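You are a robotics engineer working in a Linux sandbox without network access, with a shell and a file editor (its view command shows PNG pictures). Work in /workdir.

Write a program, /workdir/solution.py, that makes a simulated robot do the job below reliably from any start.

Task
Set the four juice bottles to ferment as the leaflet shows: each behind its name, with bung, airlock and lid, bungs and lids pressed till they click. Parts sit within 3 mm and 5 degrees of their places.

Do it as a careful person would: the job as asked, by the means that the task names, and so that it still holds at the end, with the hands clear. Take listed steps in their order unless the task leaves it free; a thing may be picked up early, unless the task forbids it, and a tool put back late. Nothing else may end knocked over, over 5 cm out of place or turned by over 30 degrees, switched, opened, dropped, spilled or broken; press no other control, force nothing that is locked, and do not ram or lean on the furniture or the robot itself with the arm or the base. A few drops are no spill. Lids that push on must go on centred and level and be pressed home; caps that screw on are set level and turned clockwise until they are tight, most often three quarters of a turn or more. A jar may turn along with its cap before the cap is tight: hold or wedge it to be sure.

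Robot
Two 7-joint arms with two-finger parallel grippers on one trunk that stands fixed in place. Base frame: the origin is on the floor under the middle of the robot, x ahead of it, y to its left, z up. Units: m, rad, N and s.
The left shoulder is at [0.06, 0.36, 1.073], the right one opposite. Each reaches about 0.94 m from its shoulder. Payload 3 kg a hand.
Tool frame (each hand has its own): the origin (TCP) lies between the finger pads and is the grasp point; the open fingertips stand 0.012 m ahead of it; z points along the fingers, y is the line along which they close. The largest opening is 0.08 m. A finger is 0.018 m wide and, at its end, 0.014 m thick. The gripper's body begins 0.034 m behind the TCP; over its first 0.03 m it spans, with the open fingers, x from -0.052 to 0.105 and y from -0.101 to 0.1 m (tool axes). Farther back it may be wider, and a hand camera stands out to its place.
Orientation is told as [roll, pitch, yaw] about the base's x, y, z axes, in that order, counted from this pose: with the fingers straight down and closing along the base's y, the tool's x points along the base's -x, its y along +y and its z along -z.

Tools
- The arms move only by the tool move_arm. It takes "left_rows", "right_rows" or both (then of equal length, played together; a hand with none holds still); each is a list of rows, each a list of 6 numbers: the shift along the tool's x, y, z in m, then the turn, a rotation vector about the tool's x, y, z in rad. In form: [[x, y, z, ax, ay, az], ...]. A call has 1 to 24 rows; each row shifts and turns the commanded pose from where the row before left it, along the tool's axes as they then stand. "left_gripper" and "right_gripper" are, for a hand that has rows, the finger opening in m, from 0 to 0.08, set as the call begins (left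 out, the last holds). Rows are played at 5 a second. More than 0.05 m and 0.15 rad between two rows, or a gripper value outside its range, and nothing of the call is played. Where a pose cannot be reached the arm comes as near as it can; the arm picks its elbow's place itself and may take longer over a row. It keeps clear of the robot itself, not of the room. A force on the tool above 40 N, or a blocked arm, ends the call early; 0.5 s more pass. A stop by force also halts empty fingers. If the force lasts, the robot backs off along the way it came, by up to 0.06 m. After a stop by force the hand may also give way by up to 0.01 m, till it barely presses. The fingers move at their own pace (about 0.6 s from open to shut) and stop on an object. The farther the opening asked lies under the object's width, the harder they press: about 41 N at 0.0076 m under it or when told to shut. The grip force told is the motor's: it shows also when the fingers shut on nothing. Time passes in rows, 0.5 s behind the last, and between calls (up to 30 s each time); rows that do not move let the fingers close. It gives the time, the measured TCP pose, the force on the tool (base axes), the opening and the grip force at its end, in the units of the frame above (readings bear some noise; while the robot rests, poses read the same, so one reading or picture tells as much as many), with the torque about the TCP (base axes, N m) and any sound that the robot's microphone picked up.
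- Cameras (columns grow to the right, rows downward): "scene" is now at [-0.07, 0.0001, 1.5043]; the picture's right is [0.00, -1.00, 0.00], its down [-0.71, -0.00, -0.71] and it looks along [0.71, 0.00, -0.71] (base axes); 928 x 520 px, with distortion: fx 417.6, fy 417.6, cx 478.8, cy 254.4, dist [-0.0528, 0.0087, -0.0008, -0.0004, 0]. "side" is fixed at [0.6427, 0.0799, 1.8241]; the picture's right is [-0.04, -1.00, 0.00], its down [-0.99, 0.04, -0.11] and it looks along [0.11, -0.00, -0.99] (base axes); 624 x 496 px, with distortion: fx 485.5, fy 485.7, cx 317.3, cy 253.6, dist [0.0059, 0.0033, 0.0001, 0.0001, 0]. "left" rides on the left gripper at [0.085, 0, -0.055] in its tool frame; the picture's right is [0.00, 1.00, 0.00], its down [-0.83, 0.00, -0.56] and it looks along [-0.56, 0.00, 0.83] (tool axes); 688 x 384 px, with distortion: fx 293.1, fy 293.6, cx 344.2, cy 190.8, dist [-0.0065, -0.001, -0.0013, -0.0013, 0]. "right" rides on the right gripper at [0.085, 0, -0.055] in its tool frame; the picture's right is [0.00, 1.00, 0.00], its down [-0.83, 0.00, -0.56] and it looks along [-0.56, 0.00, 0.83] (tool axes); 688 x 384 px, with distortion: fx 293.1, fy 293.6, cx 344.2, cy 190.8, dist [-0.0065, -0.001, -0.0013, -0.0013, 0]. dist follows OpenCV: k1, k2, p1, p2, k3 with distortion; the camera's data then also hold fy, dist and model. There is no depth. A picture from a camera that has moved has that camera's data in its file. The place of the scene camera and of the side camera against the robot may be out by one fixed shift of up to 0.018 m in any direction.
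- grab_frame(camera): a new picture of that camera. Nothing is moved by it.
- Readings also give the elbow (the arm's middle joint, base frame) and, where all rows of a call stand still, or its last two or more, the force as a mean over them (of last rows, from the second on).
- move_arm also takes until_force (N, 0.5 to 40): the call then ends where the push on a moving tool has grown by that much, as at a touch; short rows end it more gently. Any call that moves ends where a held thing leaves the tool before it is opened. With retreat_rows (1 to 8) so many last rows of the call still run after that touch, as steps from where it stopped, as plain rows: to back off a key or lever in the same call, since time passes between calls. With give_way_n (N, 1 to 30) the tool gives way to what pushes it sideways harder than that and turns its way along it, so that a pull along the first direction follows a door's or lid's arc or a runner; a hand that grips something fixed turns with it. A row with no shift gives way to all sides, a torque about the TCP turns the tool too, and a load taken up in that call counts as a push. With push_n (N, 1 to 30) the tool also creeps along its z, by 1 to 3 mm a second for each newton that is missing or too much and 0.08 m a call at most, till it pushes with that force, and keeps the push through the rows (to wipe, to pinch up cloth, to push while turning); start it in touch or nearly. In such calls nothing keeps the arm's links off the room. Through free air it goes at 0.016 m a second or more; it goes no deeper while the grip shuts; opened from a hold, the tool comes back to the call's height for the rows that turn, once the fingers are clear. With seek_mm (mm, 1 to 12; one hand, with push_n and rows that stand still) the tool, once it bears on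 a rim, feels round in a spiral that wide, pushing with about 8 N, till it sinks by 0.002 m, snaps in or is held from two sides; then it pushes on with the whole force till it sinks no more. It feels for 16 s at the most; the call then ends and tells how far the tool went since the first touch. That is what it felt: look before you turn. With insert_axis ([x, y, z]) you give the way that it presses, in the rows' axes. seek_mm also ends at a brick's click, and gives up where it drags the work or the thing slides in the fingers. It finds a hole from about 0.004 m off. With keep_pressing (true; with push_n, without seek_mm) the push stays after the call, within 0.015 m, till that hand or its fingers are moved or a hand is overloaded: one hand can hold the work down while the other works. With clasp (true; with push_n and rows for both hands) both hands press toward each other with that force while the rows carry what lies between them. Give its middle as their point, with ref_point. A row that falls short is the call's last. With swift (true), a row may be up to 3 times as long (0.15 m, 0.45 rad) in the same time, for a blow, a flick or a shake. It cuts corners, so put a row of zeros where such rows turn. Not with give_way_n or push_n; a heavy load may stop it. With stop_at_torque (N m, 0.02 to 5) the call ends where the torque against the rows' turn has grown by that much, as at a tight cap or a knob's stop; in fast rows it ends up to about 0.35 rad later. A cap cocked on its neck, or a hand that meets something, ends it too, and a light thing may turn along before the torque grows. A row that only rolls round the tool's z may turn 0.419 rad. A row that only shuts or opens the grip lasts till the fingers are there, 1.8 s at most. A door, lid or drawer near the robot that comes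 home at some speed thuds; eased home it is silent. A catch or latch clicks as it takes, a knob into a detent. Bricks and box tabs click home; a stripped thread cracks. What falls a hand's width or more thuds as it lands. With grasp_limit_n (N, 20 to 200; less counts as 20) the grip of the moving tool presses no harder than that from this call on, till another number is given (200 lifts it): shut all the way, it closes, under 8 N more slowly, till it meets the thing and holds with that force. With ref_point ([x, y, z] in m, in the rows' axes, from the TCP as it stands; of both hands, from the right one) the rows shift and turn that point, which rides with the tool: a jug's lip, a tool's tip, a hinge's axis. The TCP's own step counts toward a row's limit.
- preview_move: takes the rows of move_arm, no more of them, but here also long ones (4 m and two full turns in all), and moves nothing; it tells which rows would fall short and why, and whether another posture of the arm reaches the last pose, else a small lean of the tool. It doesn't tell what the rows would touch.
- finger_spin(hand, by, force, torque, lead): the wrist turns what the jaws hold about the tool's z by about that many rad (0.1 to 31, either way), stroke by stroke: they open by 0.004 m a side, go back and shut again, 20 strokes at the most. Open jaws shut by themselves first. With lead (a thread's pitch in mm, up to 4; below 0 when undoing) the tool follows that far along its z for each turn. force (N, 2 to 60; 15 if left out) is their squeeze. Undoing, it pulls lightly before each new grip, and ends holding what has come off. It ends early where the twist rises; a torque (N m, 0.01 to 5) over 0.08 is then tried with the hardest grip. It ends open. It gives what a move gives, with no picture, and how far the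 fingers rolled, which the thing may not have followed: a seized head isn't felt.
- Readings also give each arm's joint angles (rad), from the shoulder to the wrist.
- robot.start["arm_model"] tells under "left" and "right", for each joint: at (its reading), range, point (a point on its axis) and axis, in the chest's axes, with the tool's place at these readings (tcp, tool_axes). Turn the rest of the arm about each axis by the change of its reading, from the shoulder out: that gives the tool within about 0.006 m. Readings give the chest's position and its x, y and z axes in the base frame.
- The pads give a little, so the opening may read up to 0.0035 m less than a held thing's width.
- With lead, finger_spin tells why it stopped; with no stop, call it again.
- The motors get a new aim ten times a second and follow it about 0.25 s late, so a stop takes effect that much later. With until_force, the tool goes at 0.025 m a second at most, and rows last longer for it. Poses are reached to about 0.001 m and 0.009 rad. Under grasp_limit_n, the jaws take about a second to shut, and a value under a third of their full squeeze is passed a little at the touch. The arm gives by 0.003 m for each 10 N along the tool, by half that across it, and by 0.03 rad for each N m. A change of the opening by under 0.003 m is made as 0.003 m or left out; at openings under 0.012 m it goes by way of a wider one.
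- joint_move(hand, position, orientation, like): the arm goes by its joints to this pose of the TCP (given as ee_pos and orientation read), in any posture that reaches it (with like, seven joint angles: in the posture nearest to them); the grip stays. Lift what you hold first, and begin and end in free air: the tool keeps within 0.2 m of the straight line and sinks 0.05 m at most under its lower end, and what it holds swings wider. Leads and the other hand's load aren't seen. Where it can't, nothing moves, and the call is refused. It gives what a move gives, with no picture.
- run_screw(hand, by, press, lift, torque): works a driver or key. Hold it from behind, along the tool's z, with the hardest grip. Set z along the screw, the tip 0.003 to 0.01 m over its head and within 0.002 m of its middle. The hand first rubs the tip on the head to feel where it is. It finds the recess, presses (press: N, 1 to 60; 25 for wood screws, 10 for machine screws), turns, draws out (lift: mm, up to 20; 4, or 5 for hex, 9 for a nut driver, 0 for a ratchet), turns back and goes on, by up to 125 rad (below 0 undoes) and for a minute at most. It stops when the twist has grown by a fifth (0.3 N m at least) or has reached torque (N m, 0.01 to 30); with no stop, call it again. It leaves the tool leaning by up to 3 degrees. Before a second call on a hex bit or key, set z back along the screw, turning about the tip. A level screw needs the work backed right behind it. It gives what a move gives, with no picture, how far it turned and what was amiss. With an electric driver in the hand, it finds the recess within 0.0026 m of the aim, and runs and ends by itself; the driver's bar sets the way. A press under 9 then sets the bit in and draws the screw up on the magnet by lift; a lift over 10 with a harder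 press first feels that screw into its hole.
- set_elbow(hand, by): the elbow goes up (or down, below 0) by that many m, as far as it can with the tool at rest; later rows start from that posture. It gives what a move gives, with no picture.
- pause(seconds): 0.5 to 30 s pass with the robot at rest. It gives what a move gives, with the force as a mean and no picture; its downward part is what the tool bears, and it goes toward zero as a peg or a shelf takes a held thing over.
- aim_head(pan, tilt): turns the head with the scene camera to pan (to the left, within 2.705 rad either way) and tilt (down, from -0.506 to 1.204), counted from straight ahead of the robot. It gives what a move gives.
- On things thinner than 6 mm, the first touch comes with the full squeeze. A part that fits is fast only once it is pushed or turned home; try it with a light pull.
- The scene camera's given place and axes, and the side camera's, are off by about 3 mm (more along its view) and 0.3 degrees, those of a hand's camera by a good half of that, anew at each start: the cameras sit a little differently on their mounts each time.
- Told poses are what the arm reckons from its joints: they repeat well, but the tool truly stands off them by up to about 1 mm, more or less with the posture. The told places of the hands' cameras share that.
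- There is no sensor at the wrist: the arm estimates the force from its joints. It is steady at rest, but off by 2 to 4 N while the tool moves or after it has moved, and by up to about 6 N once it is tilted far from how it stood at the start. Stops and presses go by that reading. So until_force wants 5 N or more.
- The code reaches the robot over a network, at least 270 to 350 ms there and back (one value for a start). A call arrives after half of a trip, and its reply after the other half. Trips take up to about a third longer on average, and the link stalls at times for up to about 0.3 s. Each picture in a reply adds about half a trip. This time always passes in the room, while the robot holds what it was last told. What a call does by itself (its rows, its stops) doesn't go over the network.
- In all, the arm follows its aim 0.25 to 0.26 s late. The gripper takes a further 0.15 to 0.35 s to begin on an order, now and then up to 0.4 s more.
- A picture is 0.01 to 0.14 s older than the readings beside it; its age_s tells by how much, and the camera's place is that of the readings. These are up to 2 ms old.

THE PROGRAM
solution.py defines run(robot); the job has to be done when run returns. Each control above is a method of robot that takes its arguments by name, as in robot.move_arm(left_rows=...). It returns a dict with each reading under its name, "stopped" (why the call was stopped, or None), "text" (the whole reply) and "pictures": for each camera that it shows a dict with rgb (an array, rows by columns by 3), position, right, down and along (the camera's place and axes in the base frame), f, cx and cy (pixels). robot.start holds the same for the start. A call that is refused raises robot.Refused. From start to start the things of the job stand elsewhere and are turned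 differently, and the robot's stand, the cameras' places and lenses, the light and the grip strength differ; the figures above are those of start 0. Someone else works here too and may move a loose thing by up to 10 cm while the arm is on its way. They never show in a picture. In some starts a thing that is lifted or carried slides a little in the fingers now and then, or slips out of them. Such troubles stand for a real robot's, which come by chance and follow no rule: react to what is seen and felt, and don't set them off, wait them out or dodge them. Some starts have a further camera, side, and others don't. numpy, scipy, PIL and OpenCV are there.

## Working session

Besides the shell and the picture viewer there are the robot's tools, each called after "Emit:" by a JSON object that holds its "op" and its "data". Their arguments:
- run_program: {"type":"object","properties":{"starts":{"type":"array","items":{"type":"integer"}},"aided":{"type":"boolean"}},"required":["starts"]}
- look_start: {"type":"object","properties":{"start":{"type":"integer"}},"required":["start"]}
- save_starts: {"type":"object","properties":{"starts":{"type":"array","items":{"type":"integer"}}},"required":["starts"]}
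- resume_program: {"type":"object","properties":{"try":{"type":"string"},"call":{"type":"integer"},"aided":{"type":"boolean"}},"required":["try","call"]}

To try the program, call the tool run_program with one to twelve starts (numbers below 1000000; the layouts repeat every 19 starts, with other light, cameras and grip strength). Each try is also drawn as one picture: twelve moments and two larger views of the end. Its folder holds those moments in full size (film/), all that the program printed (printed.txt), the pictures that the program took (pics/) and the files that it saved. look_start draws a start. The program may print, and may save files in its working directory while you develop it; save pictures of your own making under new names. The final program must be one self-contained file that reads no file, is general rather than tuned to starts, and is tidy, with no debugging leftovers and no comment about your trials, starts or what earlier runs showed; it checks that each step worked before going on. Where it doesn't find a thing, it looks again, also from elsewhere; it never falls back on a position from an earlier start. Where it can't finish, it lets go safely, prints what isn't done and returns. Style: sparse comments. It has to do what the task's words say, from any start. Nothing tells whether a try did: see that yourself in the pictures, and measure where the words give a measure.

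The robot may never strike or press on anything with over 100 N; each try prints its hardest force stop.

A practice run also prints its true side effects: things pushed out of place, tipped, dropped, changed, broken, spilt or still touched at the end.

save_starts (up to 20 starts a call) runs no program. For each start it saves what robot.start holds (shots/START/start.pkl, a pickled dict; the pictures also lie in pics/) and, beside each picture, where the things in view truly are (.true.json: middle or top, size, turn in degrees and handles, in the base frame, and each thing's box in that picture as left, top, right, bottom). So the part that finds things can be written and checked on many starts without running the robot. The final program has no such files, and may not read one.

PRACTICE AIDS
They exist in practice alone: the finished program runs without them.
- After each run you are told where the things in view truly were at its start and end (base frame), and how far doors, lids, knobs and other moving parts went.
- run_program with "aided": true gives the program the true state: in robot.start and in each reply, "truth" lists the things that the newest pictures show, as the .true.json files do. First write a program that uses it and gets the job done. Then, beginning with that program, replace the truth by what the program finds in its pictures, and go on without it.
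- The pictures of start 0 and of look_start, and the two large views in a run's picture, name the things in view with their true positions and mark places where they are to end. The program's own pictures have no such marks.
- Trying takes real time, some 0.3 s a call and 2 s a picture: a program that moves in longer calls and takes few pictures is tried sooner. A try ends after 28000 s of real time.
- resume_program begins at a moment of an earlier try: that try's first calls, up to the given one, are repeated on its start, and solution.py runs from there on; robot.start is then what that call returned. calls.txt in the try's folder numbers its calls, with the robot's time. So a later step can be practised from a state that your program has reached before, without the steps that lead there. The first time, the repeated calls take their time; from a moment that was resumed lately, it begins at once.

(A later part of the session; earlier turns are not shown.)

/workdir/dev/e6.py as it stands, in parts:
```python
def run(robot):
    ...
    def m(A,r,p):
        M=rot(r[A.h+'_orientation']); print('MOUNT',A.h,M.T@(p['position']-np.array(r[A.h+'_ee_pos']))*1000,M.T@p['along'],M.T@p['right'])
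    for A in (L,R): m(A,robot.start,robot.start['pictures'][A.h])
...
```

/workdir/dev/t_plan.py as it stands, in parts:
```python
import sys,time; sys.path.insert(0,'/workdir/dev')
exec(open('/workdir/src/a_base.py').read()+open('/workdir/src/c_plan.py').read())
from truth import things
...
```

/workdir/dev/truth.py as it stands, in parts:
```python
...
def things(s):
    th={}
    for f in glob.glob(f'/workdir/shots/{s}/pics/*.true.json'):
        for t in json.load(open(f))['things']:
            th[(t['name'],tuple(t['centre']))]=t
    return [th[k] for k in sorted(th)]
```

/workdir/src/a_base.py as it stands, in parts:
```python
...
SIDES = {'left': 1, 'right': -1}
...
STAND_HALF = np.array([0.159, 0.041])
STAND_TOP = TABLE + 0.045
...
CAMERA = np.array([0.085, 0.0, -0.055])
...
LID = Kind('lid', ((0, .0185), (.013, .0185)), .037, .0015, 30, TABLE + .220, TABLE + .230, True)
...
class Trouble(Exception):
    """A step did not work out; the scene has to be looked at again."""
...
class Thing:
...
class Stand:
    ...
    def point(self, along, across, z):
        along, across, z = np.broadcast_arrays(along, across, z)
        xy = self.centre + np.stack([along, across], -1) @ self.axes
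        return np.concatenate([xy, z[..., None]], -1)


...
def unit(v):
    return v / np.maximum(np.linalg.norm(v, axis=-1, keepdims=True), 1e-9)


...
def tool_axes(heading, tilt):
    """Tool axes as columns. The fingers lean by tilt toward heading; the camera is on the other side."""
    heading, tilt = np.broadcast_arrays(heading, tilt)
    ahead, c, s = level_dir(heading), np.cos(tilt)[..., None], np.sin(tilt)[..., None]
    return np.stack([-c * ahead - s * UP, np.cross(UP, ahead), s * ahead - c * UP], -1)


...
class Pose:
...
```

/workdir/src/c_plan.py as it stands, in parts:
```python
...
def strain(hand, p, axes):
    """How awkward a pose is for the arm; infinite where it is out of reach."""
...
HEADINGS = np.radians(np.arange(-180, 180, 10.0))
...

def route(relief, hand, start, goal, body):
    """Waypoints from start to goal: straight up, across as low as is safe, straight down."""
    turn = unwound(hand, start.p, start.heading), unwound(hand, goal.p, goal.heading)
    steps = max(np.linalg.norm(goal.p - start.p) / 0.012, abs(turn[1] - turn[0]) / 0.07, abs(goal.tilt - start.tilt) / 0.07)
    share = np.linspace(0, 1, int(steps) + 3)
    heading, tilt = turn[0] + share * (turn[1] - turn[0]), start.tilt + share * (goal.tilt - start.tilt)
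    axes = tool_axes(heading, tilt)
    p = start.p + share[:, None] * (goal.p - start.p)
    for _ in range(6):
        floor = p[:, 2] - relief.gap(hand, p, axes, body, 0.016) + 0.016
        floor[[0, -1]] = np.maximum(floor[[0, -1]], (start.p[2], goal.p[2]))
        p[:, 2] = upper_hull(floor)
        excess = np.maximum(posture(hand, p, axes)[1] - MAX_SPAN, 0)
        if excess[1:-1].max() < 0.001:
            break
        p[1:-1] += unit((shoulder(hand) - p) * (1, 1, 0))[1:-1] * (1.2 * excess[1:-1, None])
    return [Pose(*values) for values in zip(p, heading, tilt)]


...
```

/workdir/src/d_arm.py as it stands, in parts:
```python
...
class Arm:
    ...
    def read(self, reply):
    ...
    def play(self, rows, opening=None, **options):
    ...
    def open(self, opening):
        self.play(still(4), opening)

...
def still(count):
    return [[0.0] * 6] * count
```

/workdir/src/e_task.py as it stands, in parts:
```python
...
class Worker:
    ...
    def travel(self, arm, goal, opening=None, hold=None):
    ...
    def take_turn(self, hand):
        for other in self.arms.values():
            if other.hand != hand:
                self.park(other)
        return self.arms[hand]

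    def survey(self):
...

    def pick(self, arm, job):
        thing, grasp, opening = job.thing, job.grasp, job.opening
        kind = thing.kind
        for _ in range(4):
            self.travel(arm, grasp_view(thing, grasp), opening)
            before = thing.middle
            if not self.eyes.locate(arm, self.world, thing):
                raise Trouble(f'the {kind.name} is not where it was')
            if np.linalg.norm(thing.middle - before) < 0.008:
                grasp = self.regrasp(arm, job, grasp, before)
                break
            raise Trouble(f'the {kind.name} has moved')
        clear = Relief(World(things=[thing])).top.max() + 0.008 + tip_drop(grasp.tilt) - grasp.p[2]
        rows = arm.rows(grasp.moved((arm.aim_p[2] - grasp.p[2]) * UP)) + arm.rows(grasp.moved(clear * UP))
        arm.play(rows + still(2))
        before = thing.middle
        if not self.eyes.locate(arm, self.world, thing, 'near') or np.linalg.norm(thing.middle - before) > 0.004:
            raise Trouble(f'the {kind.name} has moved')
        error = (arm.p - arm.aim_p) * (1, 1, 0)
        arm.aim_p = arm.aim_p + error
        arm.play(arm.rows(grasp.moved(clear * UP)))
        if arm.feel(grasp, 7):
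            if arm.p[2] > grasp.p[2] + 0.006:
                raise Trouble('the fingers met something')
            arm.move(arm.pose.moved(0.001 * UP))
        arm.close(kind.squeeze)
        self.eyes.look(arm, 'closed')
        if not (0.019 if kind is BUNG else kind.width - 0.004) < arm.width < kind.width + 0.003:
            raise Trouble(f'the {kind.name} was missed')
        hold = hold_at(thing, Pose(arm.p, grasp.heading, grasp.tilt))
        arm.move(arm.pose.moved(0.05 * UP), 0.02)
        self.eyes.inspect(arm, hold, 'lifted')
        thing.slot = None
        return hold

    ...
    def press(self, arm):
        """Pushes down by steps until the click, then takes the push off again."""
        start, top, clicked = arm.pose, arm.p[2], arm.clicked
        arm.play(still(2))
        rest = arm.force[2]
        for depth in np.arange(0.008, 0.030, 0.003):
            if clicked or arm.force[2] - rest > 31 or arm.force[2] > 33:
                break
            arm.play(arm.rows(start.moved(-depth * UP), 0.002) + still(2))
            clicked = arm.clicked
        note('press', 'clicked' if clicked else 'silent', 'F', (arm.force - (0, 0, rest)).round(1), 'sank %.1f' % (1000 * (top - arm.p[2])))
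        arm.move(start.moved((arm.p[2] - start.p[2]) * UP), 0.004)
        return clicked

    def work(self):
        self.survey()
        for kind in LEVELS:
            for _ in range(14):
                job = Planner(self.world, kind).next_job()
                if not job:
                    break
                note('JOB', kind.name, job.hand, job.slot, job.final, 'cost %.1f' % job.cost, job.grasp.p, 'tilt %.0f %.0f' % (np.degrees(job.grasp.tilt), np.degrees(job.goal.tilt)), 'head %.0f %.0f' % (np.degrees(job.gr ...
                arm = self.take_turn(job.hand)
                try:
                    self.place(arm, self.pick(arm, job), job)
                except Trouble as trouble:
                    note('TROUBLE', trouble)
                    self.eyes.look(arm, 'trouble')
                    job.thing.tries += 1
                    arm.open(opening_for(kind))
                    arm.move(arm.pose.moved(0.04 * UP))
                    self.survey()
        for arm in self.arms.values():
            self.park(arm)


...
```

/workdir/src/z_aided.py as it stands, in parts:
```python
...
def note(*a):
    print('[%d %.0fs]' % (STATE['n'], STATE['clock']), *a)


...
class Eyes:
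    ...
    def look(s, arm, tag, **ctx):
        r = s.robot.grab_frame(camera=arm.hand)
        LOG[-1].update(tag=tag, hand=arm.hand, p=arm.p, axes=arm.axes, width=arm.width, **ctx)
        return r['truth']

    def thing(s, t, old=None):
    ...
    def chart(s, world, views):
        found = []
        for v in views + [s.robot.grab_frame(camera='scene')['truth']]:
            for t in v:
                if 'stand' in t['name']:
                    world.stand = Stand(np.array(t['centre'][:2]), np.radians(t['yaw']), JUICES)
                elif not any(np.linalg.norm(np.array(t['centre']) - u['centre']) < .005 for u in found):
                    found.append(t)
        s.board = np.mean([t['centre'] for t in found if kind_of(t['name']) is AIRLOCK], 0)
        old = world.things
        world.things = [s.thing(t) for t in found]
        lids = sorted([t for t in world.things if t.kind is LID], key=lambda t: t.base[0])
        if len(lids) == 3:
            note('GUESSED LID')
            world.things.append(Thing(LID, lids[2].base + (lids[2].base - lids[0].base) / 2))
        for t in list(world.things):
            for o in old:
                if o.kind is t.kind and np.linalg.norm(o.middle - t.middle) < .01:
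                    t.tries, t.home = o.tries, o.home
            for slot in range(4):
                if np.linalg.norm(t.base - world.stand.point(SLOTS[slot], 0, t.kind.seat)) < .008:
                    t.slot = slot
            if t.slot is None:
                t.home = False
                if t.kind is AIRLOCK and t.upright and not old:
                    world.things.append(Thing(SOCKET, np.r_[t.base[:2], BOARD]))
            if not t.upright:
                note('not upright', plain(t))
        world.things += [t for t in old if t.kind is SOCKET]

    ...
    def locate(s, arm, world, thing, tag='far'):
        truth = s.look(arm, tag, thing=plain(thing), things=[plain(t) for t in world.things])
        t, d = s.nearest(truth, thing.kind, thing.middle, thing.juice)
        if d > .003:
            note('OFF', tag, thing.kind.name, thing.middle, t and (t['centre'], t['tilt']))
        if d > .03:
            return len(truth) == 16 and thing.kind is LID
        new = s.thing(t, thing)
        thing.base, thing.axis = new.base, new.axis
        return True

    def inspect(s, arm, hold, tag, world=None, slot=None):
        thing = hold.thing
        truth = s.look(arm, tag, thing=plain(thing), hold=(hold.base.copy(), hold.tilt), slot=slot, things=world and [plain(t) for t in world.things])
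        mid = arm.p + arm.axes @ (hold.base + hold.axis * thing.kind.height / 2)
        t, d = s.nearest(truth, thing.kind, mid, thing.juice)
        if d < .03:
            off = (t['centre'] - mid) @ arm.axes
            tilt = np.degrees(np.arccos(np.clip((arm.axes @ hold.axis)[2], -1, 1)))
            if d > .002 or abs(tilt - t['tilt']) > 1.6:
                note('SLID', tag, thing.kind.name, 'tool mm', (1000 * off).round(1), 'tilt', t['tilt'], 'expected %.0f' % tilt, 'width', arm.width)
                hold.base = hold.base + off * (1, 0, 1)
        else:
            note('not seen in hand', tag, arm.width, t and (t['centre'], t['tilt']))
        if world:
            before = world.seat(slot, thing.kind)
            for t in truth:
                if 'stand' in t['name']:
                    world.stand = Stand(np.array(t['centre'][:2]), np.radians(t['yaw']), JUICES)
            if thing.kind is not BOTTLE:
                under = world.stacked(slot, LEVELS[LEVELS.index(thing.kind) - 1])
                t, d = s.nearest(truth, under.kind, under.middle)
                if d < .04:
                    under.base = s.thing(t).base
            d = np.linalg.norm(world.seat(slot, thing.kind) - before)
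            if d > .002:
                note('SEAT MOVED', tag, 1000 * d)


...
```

View /workdir/runs/008_start13/film.png

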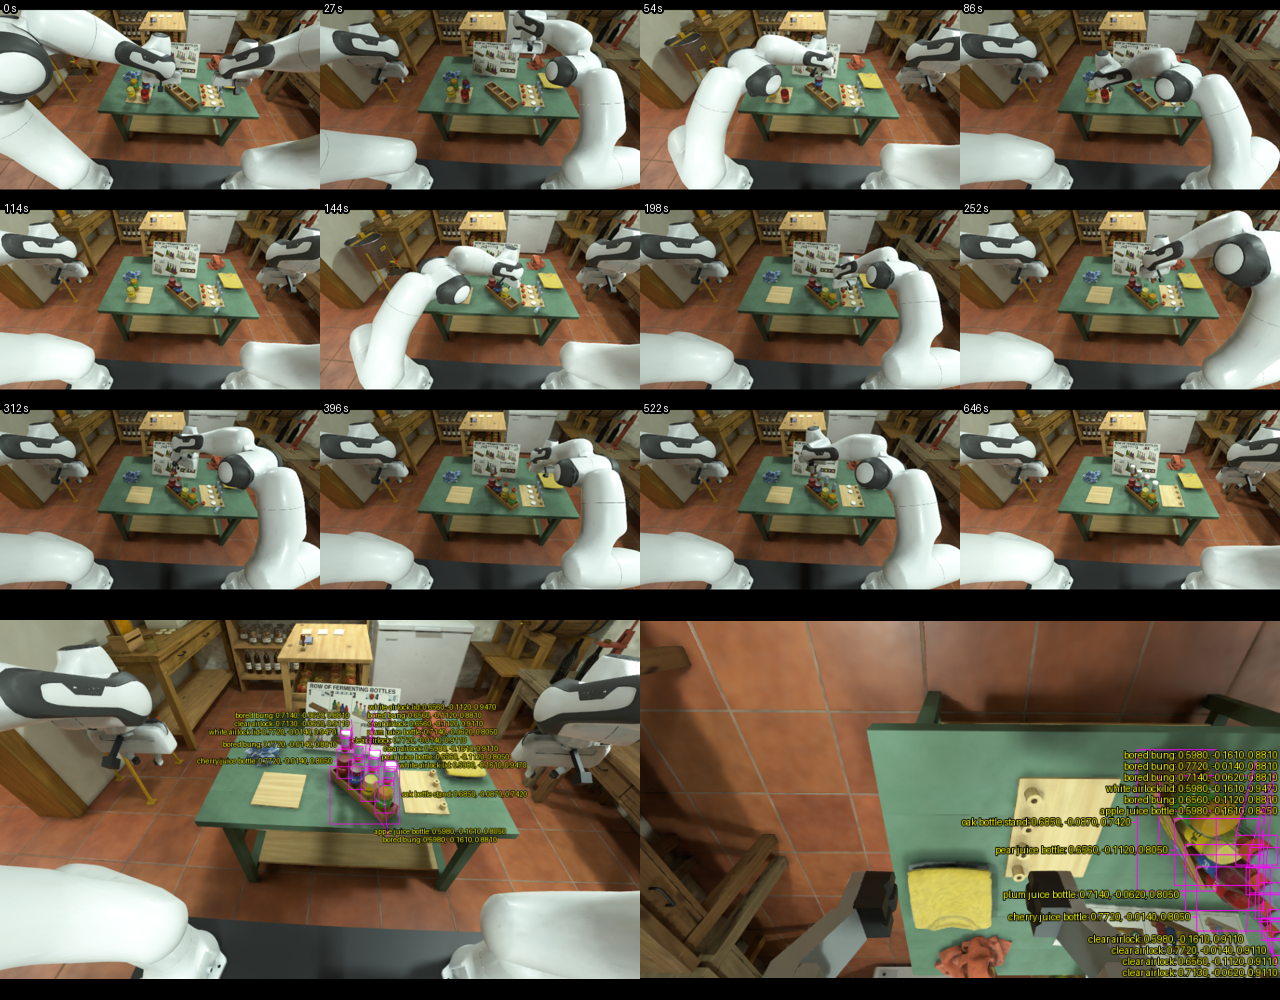

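```bash
cd /workdir; python3 - <<'E'
s=open('src/c_plan.py').read()
s=s.replace('''def route(relief''','''def lookout(eyes, target):
    """The hand and pose that put a camera at one of these places with the target well in view."""
    heading, tilt, index = (a.ravel() for a in np.meshgrid(HEADINGS, np.radians([0, -10, -20, -30]), range(len(eyes))))
    axes, eye = tool_axes(heading, tilt), np.asarray(eyes)[index]
    p, way = eye - axes @ CAMERA, np.einsum('ni,nij->nj', unit(target - eye), axes)
    askew = (np.arctan2(-way[:, 0], way[:, 2]) - 0.5) ** 2 + 0.5 * way[:, 1] ** 2
    costs = {hand: strain(hand, p, axes) + 25 * askew + 0.3 * index for hand in SIDES}
    hand = min(costs, key=lambda hand: costs[hand].min())
    i = costs[hand].argmin()
    if not np.isfinite(costs[hand][i]):
        raise Trouble('no hand can look there')
    return hand, Pose(p[i], heading[i], tilt[i])


def route(relief''')
open('src/c_plan.py','w').write(s)
s=open('src/e_task.py').read()
s=s.replace('''    def pick(self''','''    def read_names(self):
        stand = self.world.stand
        for side in (1, -1):
            eyes = [stand.point(along, side * away, 1.08) for away in (0.19, 0.16, 0.13, 0.11) for along in (0, 0.06, -0.06)]
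            hand, pose = lookout(eyes, stand.point(0, side * STAND_HALF[1], STAND_TOP))
            arm = self.take_turn(hand)
            self.travel(arm, pose, 0.08)
            self.eyes.look(arm, 'names', side=side)

    def pick(self''')
s=s.replace("        self.survey()\n        for kind","        self.survey()\n        self.read_names()\n        for kind")
s=s.replace("        self.eyes.look(arm, 'closed')\n","")
s=s.replace("arm.play(still(2))\n        rest","arm.play(still(2), 0.0, grasp_limit_n=45)\n        rest")
s=s.replace("        self.eyes.inspect(arm, hold, 'lifted')\n","        self.eyes.inspect(arm, hold, 'lifted')\n")
open('src/e_task.py','w').write(s)
s=open('src/z_aided.py').read()
s=s.replace("        return r['truth']\n","        s.pic = r['pictures'][arm.hand]\n        return r['truth']\n")
s=s.replace('''        if d > .003:
            note('OFF\'''','''        if d > .015 and thing.kind is LID and getattr(thing, 'guess', 0):
            if tag == 'far' and thing.slot is None:
                pic = s.pic
                g = np.mgrid[-.05:.05:.001, -.05:.05:.001].T
                P = np.concatenate([g + thing.base[:2], np.full(g.shape[:2] + (1,), .741)], -1) - pic['position']
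                q = P @ np.array([pic['right'], pic['down'], pic['along']]).T
                im = cv2.remap(np.ascontiguousarray(pic['rgb'][..., 2]), *[(pic['f'] * q[..., i] / q[..., 2] + pic[c]).astype('f4') for i, c in enumerate(('cx', 'cy'))], 1).astype('f4')
                k = np.hypot(*np.mgrid[-22:23, -22:23]); k = ((k < 18.5) - 1.5 * ((k >= 18.5) & (k < 21))).astype('f4')
                sc = cv2.filter2D(im, -1, k) - 1e6 * (np.hypot(*g.T).T > .028)
                thing.base = thing.base + np.r_[g[np.unravel_index(sc.argmax(), sc.shape)], 0]
            return True
        if d > .003:
            note('OFF\'''')
s=s.replace("            world.things.append(Thing(LID, lids[2].base + (lids[2].base - lids[0].base) / 2))\n","""            g = [o for o in old if getattr(o, 'guess', 0)]
            world.things.append(g[0] if g else Thing(LID, lids[2].base + (lids[2].base - lids[0].base) / 2))
            world.things[-1].guess = 1
""").replace("            return len(truth) == 16 and thing.kind is LID","            return False")
s=s.replace("        else:\n            note('not seen in hand'","        elif not getattr(thing, 'guess', 0):\n            note('not seen in hand'")
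s=s.replace("if t.slot is None:\n                t.home = False","if t.slot is None:\n                t.home = False")
open('src/z_aided.py','w').write(s)
s=open('src/e_task.py').read()
s=s.replace("""        for _ in range(4):
            self.travel(arm, grasp_view""","""        for _ in range(1):
            self.travel(arm, grasp_view""").replace("if np.linalg.norm(thing.middle - before) < 0.008:\n                grasp","if np.linalg.norm(thing.middle - before) < 0.008 or getattr(thing, 'guess', 0):\n                grasp")
s=s.replace("np.arange(0.008, 0.030, 0.003)","np.arange(0.010, 0.032, 0.004)")
open('src/e_task.py','w').write(s)
E
cat src/a_base.py src/c_plan.py src/d_arm.py src/e_task.py src/z_aided.py > solution.py; python3 -c "
import solution,pickle
L=pickle.load(open('runs/008_start13/log.pkl','rb'))
t=0
for e in L[94:122]:
    c=e['reply'].get('clock',t); print(e['n'],e['call'],e['args'],'%.1f'%(c-t),e.get('tag','')); t=c
"
```

```text
95 grab_frame {'camera': 'left'} 0.0 after
96 move_arm {'left_rows': 24} 187.4 
97 move_arm {'right_rows': 18, 'right_gripper': 0.044} 4.8 
98 grab_frame {'camera': 'right'} 0.0 far
99 move_arm {'right_rows': 5} 2.4 
100 grab_frame {'camera': 'right'} 0.0 near
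101 move_arm {'right_rows': 1} 1.5 
102 move_arm {'right_rows': 7, 'until_force': 7} 2.3 
103 move_arm {'right_rows': 8, 'grasp_limit_n': 20, 'right_gripper': 0.0} 3.2 
104 grab_frame {'camera': 'right'} 0.0 closed
105 move_arm {'right_rows': 5} 2.4 
106 grab_frame {'camera': 'right'} 0.0 lifted
107 move_arm {'right_rows': 22} 6.0 
108 move_arm {'right_rows': 3} 1.4 
109 grab_frame {'camera': 'right'} 0.0 hover
110 move_arm {'right_rows': 4} 2.8 
111 grab_frame {'camera': 'right'} 0.0 over
112 move_arm {'right_rows': 1} 1.5 
113 move_arm {'right_rows': 14, 'until_force': 8} 4.0 
114 move_arm {'right_rows': 2} 1.2 
115 move_arm {'right_rows': 6} 2.1 
116 move_arm {'right_rows': 4} 1.6 
117 move_arm {'right_rows': 5} 1.9 
118 move_arm {'right_rows': 4, 'right_gripper': 0.044} 1.8 
119 move_arm {'right_rows': 5} 1.9 
120 grab_frame {'camera': 'right'} 0.0 after
121 move_arm {'right_rows': 20, 'right_gripper': 0.044} 6.3 
122 grab_frame {'camera': 'right'} 0.0 far
```

Emit:
{"op": "run_program", "data": {"starts": [31,45,57,87], "aided": true}}

```text
start 31: the program ran to its end; ended at 726 s after 378 calls; force stops 0; side effects: none; picture: runs/009_start31/film.png
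truly, at the start (base frame, m): oak bottle stand middle [0.755, 0.041, 0.742], turned -157.0 degrees; apple juice bottle middle [0.736, 0.409, 0.803], turned -59.0 degrees; clear airlock middle [0.714, -0.242, 0.743], turned -179.0 degrees; pear juice bottle middle [0.649, 0.37, 0.803], turned -72.0 degrees; clear airlock middle [0.731, -0.297, 0.769], turned -90.0 degrees; plum juice bottle middle [0.77, 0.309, 0.803], turned -72.0 degrees; clear airlock middle [0.794, -0.297, 0.769], turned -90.0 degrees; cherry juice bottle middle [0.679, 0.279, 0.803], turned -72.0 degrees; clear airlock middle [0.857, -0.297, 0.769], turned -90.0 degrees; bored bung middle [0.668, -0.173, 0.741], turned -90.0 degrees; white airlock lid middle [0.646, -0.216, 0.735], turned -87.0 degrees; bored bung middle [0.731, -0.173, 0.741], turned -90.0 degrees; white airlock lid middle [0.747, -0.234, 0.735], turned -92.0 degrees; bored bung middle [0.794, -0.173, 0.741], turned -90.0 degrees; white airlock lid middle [0.794, -0.235, 0.735], turned -90.0 degrees; bored bung middle [0.857, -0.173, 0.741], turned -90.0 degrees
truly, at the end (base frame, m): oak bottle stand middle [0.755, 0.041, 0.742], turned -157.0 degrees; apple juice bottle middle [0.861, 0.084, 0.805], turned -20.0 degrees; clear airlock middle [0.65, -0.004, 0.911], turned -104.0 degrees; pear juice bottle middle [0.79, 0.054, 0.805], turned -12.0 degrees; clear airlock middle [0.79, 0.054, 0.911], turned 10.0 degrees; plum juice bottle middle [0.719, 0.025, 0.805], turned -102.0 degrees; clear airlock middle [0.861, 0.084, 0.911], turned -99.0 degrees; cherry juice bottle middle [0.65, -0.004, 0.805], turned -91.0 degrees; clear airlock middle [0.832, -0.017, 0.735], turned -8.0 degrees; bored bung middle [0.861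, 0.084, 0.881], turned -91.0 degrees; white airlock lid middle [0.861, 0.084, 0.947], turned -75.0 degrees; bored bung middle [0.719, 0.025, 0.881], turned 154.0 degrees; white airlock lid middle [0.79, 0.054, 0.947], turned 149.0 degrees; bored bung middle [0.79, 0.054, 0.881], turned -18.0 degrees; white airlock lid middle [0.65, -0.004, 0.947], turned -89.0 degrees; bored bung middle [0.65, -0.004, 0.881], turned -161.0 degrees
JOB bung right 3 True cost 2.5 [ 0.857  -0.173   0.7569] tilt -20 -20 head 160 90
[177 330s] seated bung left 1.2
[180 335s] press clicked F [-2.3 -2.1 21.9] sank 1.1
[184 341s] JOB airlock right 3 False cost 10.7 [ 0.794 -0.297  0.786] tilt 0 -0 head 0 30
[199 374s] seated airlock left 0.3
[202 377s] JOB airlock left 0 True cost 2.7 [ 0.65  -0.004  0.93 ] tilt 20 20 head 20 -20
[218 411s] seated airlock left -0.2
[221 415s] JOB airlock right 2 True cost 10.1 [ 0.7135 -0.212   0.753 ] tilt -35 55 head 91 110
[224 426s] OFF far airlock [ 0.714 -0.242  0.743] ([0.7, -0.242, 0.743], 90)
[224 426s] TROUBLE the airlock has moved
[242 459s] GUESSED LID
[242 459s] not upright {'kind': 'airlock', 'base': array([ 0.7007, -0.281 ,  0.743 ]), 'axis': array([-0.0175,  0.9998, -0.    ]), 'juice': None, 'slot': None, 'home': False}
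[242 459s] JOB airlock right 1 True cost 2.0 [ 0.856 -0.297  0.788] tilt 20 20 head -40 30
[251 476s] not seen in hand lifted 0.0282 ([0.856, -0.297, 0.786], 1)
[252 481s] !! move_arm stopped in row 14 (right hand): the held thing left the tool; the commanded pose is now the measured one [] [[0.438, 0.881, 0.129, 1.056, -0.119, 0.866, 0.037]]
[252 481s] heard thud
[252 481s] TROUBLE stopped in row 14 (right hand): the held thing left the tool; the commanded pose is now the measured one
[270 514s] GUESSED LID
[270 514s] not upright {'kind': 'airlock', 'base': array([ 0.7024, -0.279 ,  0.743 ]), 'axis': array([-0.0349,  0.9994, -0.    ]), 'juice': None, 'slot': None, 'home': False}
[270 514s] not upright {'kind': 'airlock', 'base': array([ 0.8266, -0.0556,  0.735 ]), 'axis': array([0.1392, 0.9903, 0.    ]), 'juice': None, 'slot': None, 'home': False}
[270 514s] JOB airlock right 1 True cost 2.3 [ 0.732 -0.294  0.788] tilt 20 20 head -70 30
[285 546s] seated airlock left 0.5
[288 551s] JOB airlock right 3 True cost 16.8 [ 0.7001 -0.215   0.7528] tilt -45 45 head 92 130
[304 583s] seated airlock left 0.1
[307 586s] JOB lid left 0 True cost 4.4 [ 0.647  -0.215   0.7449] tilt -30 -30 head -180 -170
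[325 626s] seated lid left 1.6
[327 630s] press clicked F [-0.2  5.  12.6] sank 1.2
[331 635s] JOB lid right 1 True cost 3.1 [ 0.748  -0.232   0.7444] tilt -20 -20 head -40 -160
[349 674s] seated lid left 2.0
[351 678s] press clicked F [-0.2 -0.6 13.4] sank 1.3
[355 683s] JOB lid right 3 True cost 0.0 [ 0.794 -0.231  0.742] tilt 0 -0 head 30 30
[371 712s] seated lid left 1.8
[373 715s] press clicked F [-1.2  0.1 15.9] sank 1.4
[378 726s] end, real 974 s

start 45: the program ran to its end; ended at 670 s after 339 calls; force stops 0; side effects: none; picture: runs/009_start45/film.png
truly, at the start (base frame, m): oak bottle stand middle [0.779, -0.053, 0.742], turned -20.0 degrees; apple juice bottle middle [0.797, 0.269, 0.803], turned -108.0 degrees; clear airlock middle [0.639, -0.378, 0.769], turned -95.0 degrees; pear juice bottle middle [0.705, 0.299, 0.803], turned -108.0 degrees; clear airlock middle [0.702, -0.383, 0.769], turned -95.0 degrees; plum juice bottle middle [0.767, 0.178, 0.803], turned -108.0 degrees; clear airlock middle [0.764, -0.388, 0.769], turned -95.0 degrees; cherry juice bottle middle [0.676, 0.208, 0.803], turned -108.0 degrees; clear airlock middle [0.827, -0.394, 0.769], turned -95.0 degrees; bored bung middle [0.641, -0.26, 0.741], turned -36.0 degrees; white airlock lid middle [0.644, -0.316, 0.735], turned -95.0 degrees; bored bung middle [0.712, -0.26, 0.741], turned -95.0 degrees; white airlock lid middle [0.707, -0.322, 0.735], turned -95.0 degrees; bored bung middle [0.774, -0.265, 0.741], turned -95.0 degrees; white airlock lid middle [0.769, -0.327, 0.735], turned -95.0 degrees; bored bung middle [0.837, -0.27, 0.741], turned -95.0 degrees
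truly, at the end (base frame, m): oak bottle stand middle [0.779, -0.053, 0.742], turned -20.0 degrees; apple juice bottle middle [0.672, -0.014, 0.805], turned -128.0 degrees; clear airlock middle [0.885, -0.092, 0.911], turned -164.0 degrees; pear juice bottle middle [0.744, -0.04, 0.805], turned -68.0 degrees; clear airlock middle [0.763, -0.155, 0.735], turned -34.0 degrees; plum juice bottle middle [0.814, -0.066, 0.805], turned 162.0 degrees; clear airlock middle [0.745, -0.04, 0.911], turned 15.0 degrees; cherry juice bottle middle [0.886, -0.092, 0.805], turned -157.0 degrees; clear airlock middle [0.814, -0.066, 0.911], turned -124.0 degrees; bored bung middle [0.886, -0.092, 0.881], turned 107.0 degrees; white airlock lid middle [0.885, -0.092, 0.947], turned 45.0 degrees; bored bung middle [0.814, -0.066, 0.881], turned 50.0 degrees; white airlock lid middle [0.814, -0.066, 0.947], turned 25.0 degrees; bored bung middle [0.744, -0.04, 0.881], turned 168.0 degrees; white airlock lid middle [0.745, -0.04, 0.947], turned 166.0 degrees; bored bung middle [0.672, -0.014, 0.881], turned -75.0 degrees
.1
[60 124s] JOB bottle left 1 True cost 0.7 [0.705  0.299  0.8694] tilt 10 10 head -70 -30
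[75 154s] seated bottle left -0.1
[78 159s] JOB bottle left 0 True cost 0.0 [0.797 0.269 0.868] tilt 0 -0 head -10 -30
[93 187s] seated bottle left -0.1
[96 192s] JOB bung right 3 True cost 4.0 [ 0.641  -0.26    0.7574] tilt -30 -30 head 40 -180
[113 230s] seated bung left 1.5
[116 236s] press clicked F [-2.8 -3.5 17. ] sank 1.4
[120 242s] JOB bung right 2 True cost 1.5 [ 0.712  -0.26    0.7569] tilt -20 -20 head 20 160
[136 275s] seated bung left 1.3
[139 280s] press clicked F [-7.  -1.2 18. ] sank 1.1
[143 286s] JOB bung right 1 True cost 0.3 [ 0.774  -0.265   0.7545] tilt 0 -0 head 40 -50
[158 316s] seated bung left 1.9
[161 321s] press clicked F [-6.1 -2.6 20. ] sank 1.3
[165 327s] JOB bung right 0 True cost 0.5 [ 0.837  -0.27    0.7559] tilt 10 10 head 30 50
[180 355s] seated bung left 1.5
[183 361s] press clicked F [-4.  -3.  20.4] sank 1.2
[187 367s] JOB airlock right 3 True cost 4.8 [ 0.639 -0.378  0.788] tilt -30 -30 head -110 -180
[204 409s] seated airlock left 0.2
[207 413s] JOB airlock right 2 True cost 1.5 [ 0.702 -0.383  0.788] tilt -20 -20 head 0 160
[218 439s] !! move_arm stopped in row 16 (right hand): the held thing left the tool; the commanded pose is now the measured one [] [[0.202, 0.695, 0.209, 1.414, -0.548, 1.114, -1.293]]
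[218 439s] heard thud
[218 439s] TROUBLE stopped in row 16 (right hand): the held thing left the tool; the commanded pose is now the measured one
[236 473s] GUESSED LID
[236 473s] not upright {'kind': 'airlock', 'base': array([ 0.7412, -0.1873,  0.735 ]), 'axis': array([0.5592, 0.829 , 0.    ]), 'juice': None, 'slot': None, 'home': False}
[236 473s] JOB airlock right 2 True cost 1.8 [ 0.827 -0.394  0.788] tilt 20 20 head 40 30
[251 503s] seated airlock left -0.2
[254 507s] JOB airlock right 1 True cost 0.3 [ 0.765 -0.389  0.786] tilt 0 -0 head 0 110
[269 537s] seated airlock left 0.3
[272 541s] JOB lid right 3 True cost 3.7 [ 0.644  -0.317   0.7449] tilt -30 -30 head 40 -180
[287 571s] seated lid left 1.8
[291 579s] press clicked F [-1.8 -1.  21. ] sank 1.4
[295 585s] JOB lid right 2 True cost 1.6 [ 0.707  -0.322   0.7444] tilt -20 -20 head 40 160
[310 614s] seated lid left 1.9
[313 620s] press clicked F [-3.5 -3.6 18.6] sank 1.3
[317 626s] JOB lid right 1 True cost 0.5 [ 0.769 -0.327  0.742] tilt 0 -0 head 40 -60
[332 655s] seated lid left 2.1
[334 658s] press clicked F [-2.9 -2.5 12.3] sank 1.3
[339 669s] end, real 892 s

start 57: the program ran to its end; ended at 749 s after 397 calls; force stops 0; side effects: none; picture: runs/009_start57/film.png
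truly, at the start (base frame, m): oak bottle stand middle [0.746, 0.046, 0.742], turned -135.0 degrees; apple juice bottle middle [0.76, 0.385, 0.803], turned -97.0 degrees; clear airlock middle [0.667, -0.286, 0.769], turned -84.0 degrees; pear juice bottle middle [0.664, 0.397, 0.803], turned -97.0 degrees; clear airlock middle [0.738, -0.338, 0.735], turned 7.0 degrees; plum juice bottle middle [0.748, 0.26, 0.803], turned -104.0 degrees; clear airlock middle [0.792, -0.273, 0.769], turned -84.0 degrees; cherry juice bottle middle [0.652, 0.302, 0.803], turned -97.0 degrees; clear airlock middle [0.855, -0.266, 0.769], turned -84.0 degrees; bored bung middle [0.654, -0.162, 0.741], turned -84.0 degrees; white airlock lid middle [0.66, -0.224, 0.735], turned -84.0 degrees; bored bung middle [0.717, -0.156, 0.741], turned -84.0 degrees; white airlock lid middle [0.72, -0.207, 0.735], turned -9.0 degrees; bored bung middle [0.795, -0.147, 0.741], turned 37.0 degrees; white airlock lid middle [0.786, -0.211, 0.735], turned -84.0 degrees; bored bung middle [0.859, -0.141, 0.741], turned -61.0 degrees
truly, at the end (base frame, m): oak bottle stand middle [0.746, 0.046, 0.742], turned -135.0 degrees; apple juice bottle middle [0.826, 0.127, 0.805], turned -159.0 degrees; clear airlock middle [0.721, 0.019, 0.911], turned 36.0 degrees; pear juice bottle middle [0.774, 0.073, 0.805], turned -117.0 degrees; clear airlock middle [0.774, 0.073, 0.911], turned 78.0 degrees; plum juice bottle middle [0.72, 0.019, 0.805], turned -113.0 degrees; clear airlock middle [0.827, 0.128, 0.911], turned -54.0 degrees; cherry juice bottle middle [0.666, -0.034, 0.805], turned -117.0 degrees; clear airlock middle [0.666, -0.034, 0.911], turned -64.0 degrees; bored bung middle [0.826, 0.127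, 0.881], turned 45.0 degrees; white airlock lid middle [0.827, 0.128, 0.947], turned -135.0 degrees; bored bung middle [0.774, 0.073, 0.881], turned 25.0 degrees; white airlock lid middle [0.774, 0.073, 0.947], turned 141.0 degrees; bored bung middle [0.72, 0.019, 0.881], turned 18.0 degrees; white airlock lid middle [0.721, 0.019, 0.947], turned 166.0 degrees; bored bung middle [0.666, -0.034, 0.881], turned -133.0 degrees
ost 0.0 [0.748 0.26  0.868] tilt 0 -0 head -10 -30
[90 167s] seated bottle left 0.0
[93 171s] JOB bung left 0 True cost 2.7 [ 0.654  -0.162   0.7569] tilt -20 -20 head 80 -150
[109 206s] seated bung left 1.1
[112 211s] press clicked F [-5.7 -0.2 18.2] sank 1.1
[116 217s] JOB bung right 1 True cost 2.2 [ 0.717  -0.156   0.7569] tilt -20 -20 head 80 -170
[134 257s] seated bung left 1.0
[137 262s] press clicked F [-2.3 -1.7 17.8] sank 1.5
[141 268s] JOB bung right 2 True cost 0.5 [ 0.795  -0.147   0.7559] tilt 10 10 head 50 30
[156 296s] seated bung left 1.3
[160 303s] press clicked F [-2.4 -1.5 23.4] sank 3.1
[164 309s] JOB bung right 3 True cost 3.0 [ 0.859  -0.141   0.7569] tilt 20 20 head 40 -30
[179 336s] seated bung left 1.3
[181 339s] press clicked F [-1.3 -4.4 15.8] sank 1.3
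[185 345s] JOB airlock right 1 True cost 0.9 [ 0.7403 -0.3569  0.7386] tilt -50 40 head -83 -10
[191 356s] TROUBLE the fingers met something
[209 388s] GUESSED LID
[209 388s] not upright {'kind': 'airlock', 'base': array([ 0.7332, -0.2993,  0.735 ]), 'axis': array([ 0.1219, -0.9925, -0.    ]), 'juice': None, 'slot': None, 'home': False}
[209 388s] JOB airlock right 1 True cost 2.4 [ 0.7403 -0.3569  0.7386] tilt -50 40 head -83 -10
[225 421s] seated airlock left 0.9
[228 425s] JOB airlock right 3 False cost 9.0 [ 0.792 -0.273  0.786] tilt 0 -0 head 10 30
[243 454s] seated airlock left 0.2
[246 458s] JOB airlock left 0 True cost 1.0 [ 0.666  -0.034   0.9294] tilt 10 10 head -30 -20
[262 492s] seated airlock left -0.1
[265 496s] JOB airlock right 2 True cost 0.6 [ 0.667  -0.286   0.7874] tilt -10 -10 head 10 130
[281 531s] seated airlock left 0.0
[284 534s] JOB airlock right 3 True cost 0.8 [ 0.855  -0.267   0.7874] tilt 10 10 head 10 30
[299 562s] seated airlock left 0.0
[302 567s] JOB lid left 0 True cost 5.5 [ 0.66   -0.224   0.7449] tilt 30 30 head -10 -60
[321 608s] seated lid left 1.9
[324 613s] press clicked F [-6.2  0.2 19.2] sank 1.6
[328 619s] JOB lid right 1 True cost 2.3 [ 0.72   -0.207   0.7444] tilt -20 -20 head 50 -160
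[345 654s] seated lid left 1.8
[347 658s] press clicked F [-1.5  1.1 11.2] sank 1.1
[351 663s] JOB lid right 2 True cost 0.6 [ 0.786 -0.211  0.742] tilt 0 -0 head 40 -70
[367 694s] seated lid left 1.9
[369 697s] press clicked F [-3.4  1.3 12.4] sank 1.3
[373 703s] JOB lid right 3 True cost 2.1 [ 0.849  -0.2045  0.7444] tilt -20 -20 head 150 90
[389 733s] seated lid left 2.0
[392 738s] press clicked F [-3.4 -0.3 21.8] sank 1.4
[397 749s] end, real 1022 s

start 87: the program ran to its end; ended at 990 s after 513 calls; force stops 0; side effects: none; picture: runs/009_start87/film.png
truly, at the start (base frame, m): oak bottle stand middle [0.73, 0.163, 0.742], turned 175.0 degrees; apple juice bottle middle [0.699, 0.401, 0.803], turned -83.0 degrees; clear airlock middle [0.605, -0.284, 0.769], turned -90.0 degrees; pear juice bottle middle [0.585, 0.384, 0.803], turned 140.0 degrees; clear airlock middle [0.668, -0.285, 0.769], turned -90.0 degrees; plum juice bottle middle [0.711, 0.305, 0.803], turned -83.0 degrees; clear airlock middle [0.731, -0.286, 0.769], turned -90.0 degrees; cherry juice bottle middle [0.603, 0.298, 0.803], turned 103.0 degrees; clear airlock middle [0.794, -0.286, 0.769], turned -90.0 degrees; bored bung middle [0.606, -0.16, 0.741], turned -90.0 degrees; white airlock lid middle [0.605, -0.222, 0.735], turned -90.0 degrees; bored bung middle [0.669, -0.161, 0.741], turned -90.0 degrees; white airlock lid middle [0.668, -0.223, 0.735], turned -90.0 degrees; bored bung middle [0.732, -0.162, 0.741], turned -90.0 degrees; white airlock lid middle [0.731, -0.224, 0.735], turned -90.0 degrees; bored bung middle [0.795, -0.162, 0.741], turned -90.0 degrees
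truly, at the end (base frame, m): oak bottle stand middle [0.73, 0.163, 0.742], turned 175.0 degrees; apple juice bottle middle [0.844, 0.153, 0.805], turned -33.0 degrees; clear airlock middle [0.768, 0.16, 0.911], turned -100.0 degrees; pear juice bottle middle [0.768, 0.16, 0.805], turned 120.0 degrees; clear airlock middle [0.693, 0.167, 0.911], turned 88.0 degrees; plum juice bottle middle [0.693, 0.167, 0.805], turned -102.0 degrees; clear airlock middle [0.617, 0.174, 0.911], turned -171.0 degrees; cherry juice bottle middle [0.617, 0.174, 0.805], turned 94.0 degrees; clear airlock middle [0.844, 0.153, 0.911], turned -141.0 degrees; bored bung middle [0.844, 0.153, 0.881], turned 6.0 degrees; white airlock lid middle [0.844, 0.153, 0.947], turned -81.0 degrees; bored bung middle [0.693, 0.167, 0.881], turned -110.0 degrees; white airlock lid middle [0.768, 0.16, 0.947], turned 79.0 degrees; bored bung middle [0.617, 0.174, 0.881], turned 42.0 degrees; white airlock lid middle [0.693, 0.167, 0.947], turned 149.0 degrees; bored bung middle [0.768, 0.16, 0.881], turned -16.0 degrees
ead 20 150
[176 327s] seated bung left 1.4
[179 332s] press clicked F [-3.7 -3.6 19.3] sank 1.5
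[183 338s] JOB airlock left 1 True cost 3.1 [ 0.605 -0.284  0.788] tilt 20 20 head -50 -60
[202 379s] seated airlock left 0.2
[205 383s] JOB airlock right 3 False cost 10.1 [ 0.794  -0.286   0.7874] tilt 10 10 head -40 40
[221 419s] seated airlock left 0.1
[224 423s] JOB airlock left 0 True cost 1.5 [0.617 0.174 0.93 ] tilt -20 -20 head -20 -160
[241 460s] seated airlock left 0.0
[244 463s] JOB airlock right 2 True cost 1.8 [ 0.668 -0.285  0.788] tilt -20 -20 head 10 -170
[263 505s] seated airlock left 0.1
[266 509s] JOB airlock right 3 True cost 0.7 [ 0.731  -0.286   0.7874] tilt -10 -10 head 10 -70
[282 541s] seated airlock left 0.0
[285 544s] JOB lid left 0 True cost 3.0 [ 0.605  -0.222   0.7444] tilt 20 20 head -20 -10
[303 583s] seated lid left 2.0
[305 587s] press clicked F [-2.8  0.8 14. ] sank 1.2
[309 592s] JOB lid right 1 True cost 4.5 [ 0.668  -0.223   0.7449] tilt -30 -30 head 40 -150
[326 628s] seated lid left 1.5
[329 633s] press clicked F [-2.6 -0.4 17. ] sank 1.4
[333 639s] JOB lid right 2 True cost 1.9 [ 0.731  -0.224   0.7444] tilt -20 -20 head -40 -160
[350 675s] seated lid left 1.9
[353 681s] press clicked F [-2.2  0.2 17.1] sank 1.4
[357 687s] JOB lid right 3 True cost 0.9 [ 0.794  -0.225   0.7434] tilt 10 10 head -40 40
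[369 712s] !! move_arm stopped in row 10 (right hand): the held thing left the tool; the commanded pose is now the measured one [] [[0.67, 0.702, -0.15, 1.445, 0.033, 0.845, 0.408]]
[369 712s] heard thud
[369 712s] TROUBLE stopped in row 10 (right hand): the held thing left the tool; the commanded pose is now the measured one
[387 746s] GUESSED LID
[387 746s] JOB lid right 3 True cost 2.4 [ 0.796  -0.224   0.7434] tilt 10 10 head 60 40
[394 762s] TROUBLE the lid was missed
[412 794s] GUESSED LID
[412 794s] JOB lid right 3 True cost 3.8 [ 0.77   -0.214   0.7434] tilt -10 -10 head -40 160
[419 810s] TROUBLE the lid was missed
[437 842s] GUESSED LID
[437 842s] JOB lid right 3 True cost 5.2 [ 0.747  -0.229   0.7434] tilt -10 -10 head 40 160
[444 858s] TROUBLE the lid was missed
[462 890s] GUESSED LID
[462 890s] JOB lid right 3 True cost 6.7 [ 0.755  -0.208   0.7434] tilt -10 -10 head 0 160
[469 905s] TROUBLE the lid was missed
[487 937s] GUESSED LID
[487 937s] JOB lid right 3 True cost 8.2 [ 0.757  -0.204   0.7434] tilt -10 -10 head -10 160
[494 952s] TROUBLE the lid was missed
[512 985s] GUESSED LID
[513 990s] end, real 1237 s
```

```bash
cd /workdir; for d in $(ls -d runs/*| tail -4); do echo == $d; grep -v "seated\|JOB.*True\|press clicked" $d/printed.txt | cut -c1-260; done
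```

```text
== runs/009_start31
[15 26s] GUESSED LID
[15 26s] not upright {'kind': 'airlock', 'base': array([ 0.7147, -0.281 ,  0.743 ]), 'axis': array([-0.0175,  0.9998, -0.    ]), 'juice': None, 'slot': None, 'home': False}
[31 61s] SLID hover bottle tool mm [ 2.  -1.1 -0.1] tilt 0 expected 0 width 0.0286
[184 341s] JOB airlock right 3 False cost 10.7 [ 0.794 -0.297  0.786] tilt 0 -0 head 0 30
[224 426s] OFF far airlock [ 0.714 -0.242  0.743] ([0.7, -0.242, 0.743], 90)
[224 426s] TROUBLE the airlock has moved
[242 459s] GUESSED LID
[242 459s] not upright {'kind': 'airlock', 'base': array([ 0.7007, -0.281 ,  0.743 ]), 'axis': array([-0.0175,  0.9998, -0.    ]), 'juice': None, 'slot': None, 'home': False}
[251 476s] not seen in hand lifted 0.0282 ([0.856, -0.297, 0.786], 1)
[252 481s] !! move_arm stopped in row 14 (right hand): the held thing left the tool; the commanded pose is now the measured one [] [[0.438, 0.881, 0.129, 1.056, -0.119, 0.866, 0.037]]
[252 481s] heard thud
[252 481s] TROUBLE stopped in row 14 (right hand): the held thing left the tool; the commanded pose is now the measured one
[270 514s] GUESSED LID
[270 514s] not upright {'kind': 'airlock', 'base': array([ 0.7024, -0.279 ,  0.743 ]), 'axis': array([-0.0349,  0.9994, -0.    ]), 'juice': None, 'slot': None, 'home': False}
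[270 514s] not upright {'kind': 'airlock', 'base': array([ 0.8266, -0.0556,  0.735 ]), 'axis': array([0.1392, 0.9903, 0.    ]), 'juice': None, 'slot': None, 'home': False}
[378 726s] end, real 974 s
== runs/009_start45
[15 26s] GUESSED LID
[218 439s] !! move_arm stopped in row 16 (right hand): the held thing left the tool; the commanded pose is now the measured one [] [[0.202, 0.695, 0.209, 1.414, -0.548, 1.114, -1.293]]
[218 439s] heard thud
[218 439s] TROUBLE stopped in row 16 (right hand): the held thing left the tool; the commanded pose is now the measured one
[236 473s] GUESSED LID
[236 473s] not upright {'kind': 'airlock', 'base': array([ 0.7412, -0.1873,  0.735 ]), 'axis': array([0.5592, 0.829 , 0.    ]), 'juice': None, 'slot': None, 'home': False}
[339 669s] end, real 892 s
== runs/009_start57
[15 26s] GUESSED LID
[15 26s] not upright {'kind': 'airlock', 'base': array([ 0.7332, -0.2993,  0.735 ]), 'axis': array([ 0.1219, -0.9925, -0.    ]), 'juice': None, 'slot': None, 'home': False}
[191 356s] TROUBLE the fingers met something
[209 388s] GUESSED LID
[209 388s] not upright {'kind': 'airlock', 'base': array([ 0.7332, -0.2993,  0.735 ]), 'axis': array([ 0.1219, -0.9925, -0.    ]), 'juice': None, 'slot': None, 'home': False}
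[228 425s] JOB airlock right 3 False cost 9.0 [ 0.792 -0.273  0.786] tilt 0 -0 head 10 30
[397 749s] end, real 1022 s
== runs/009_start87
[15 27s] GUESSED LID
[205 383s] JOB airlock right 3 False cost 10.1 [ 0.794  -0.286   0.7874] tilt 10 10 head -40 40
[369 712s] !! move_arm stopped in row 10 (right hand): the held thing left the tool; the commanded pose is now the measured one [] [[0.67, 0.702, -0.15, 1.445, 0.033, 0.845, 0.408]]
[369 712s] heard thud
[369 712s] TROUBLE stopped in row 10 (right hand): the held thing left the tool; the commanded pose is now the measured one
[387 746s] GUESSED LID
[394 762s] TROUBLE the lid was missed
[412 794s] GUESSED LID
[419 810s] TROUBLE the lid was missed
[437 842s] GUESSED LID
[444 858s] TROUBLE the lid was missed
[462 890s] GUESSED LID
[469 905s] TROUBLE the lid was missed
[487 937s] GUESSED LID
[494 952s] TROUBLE the lid was missed
[512 985s] GUESSED LID
[513 990s] end, real 1237 s
```

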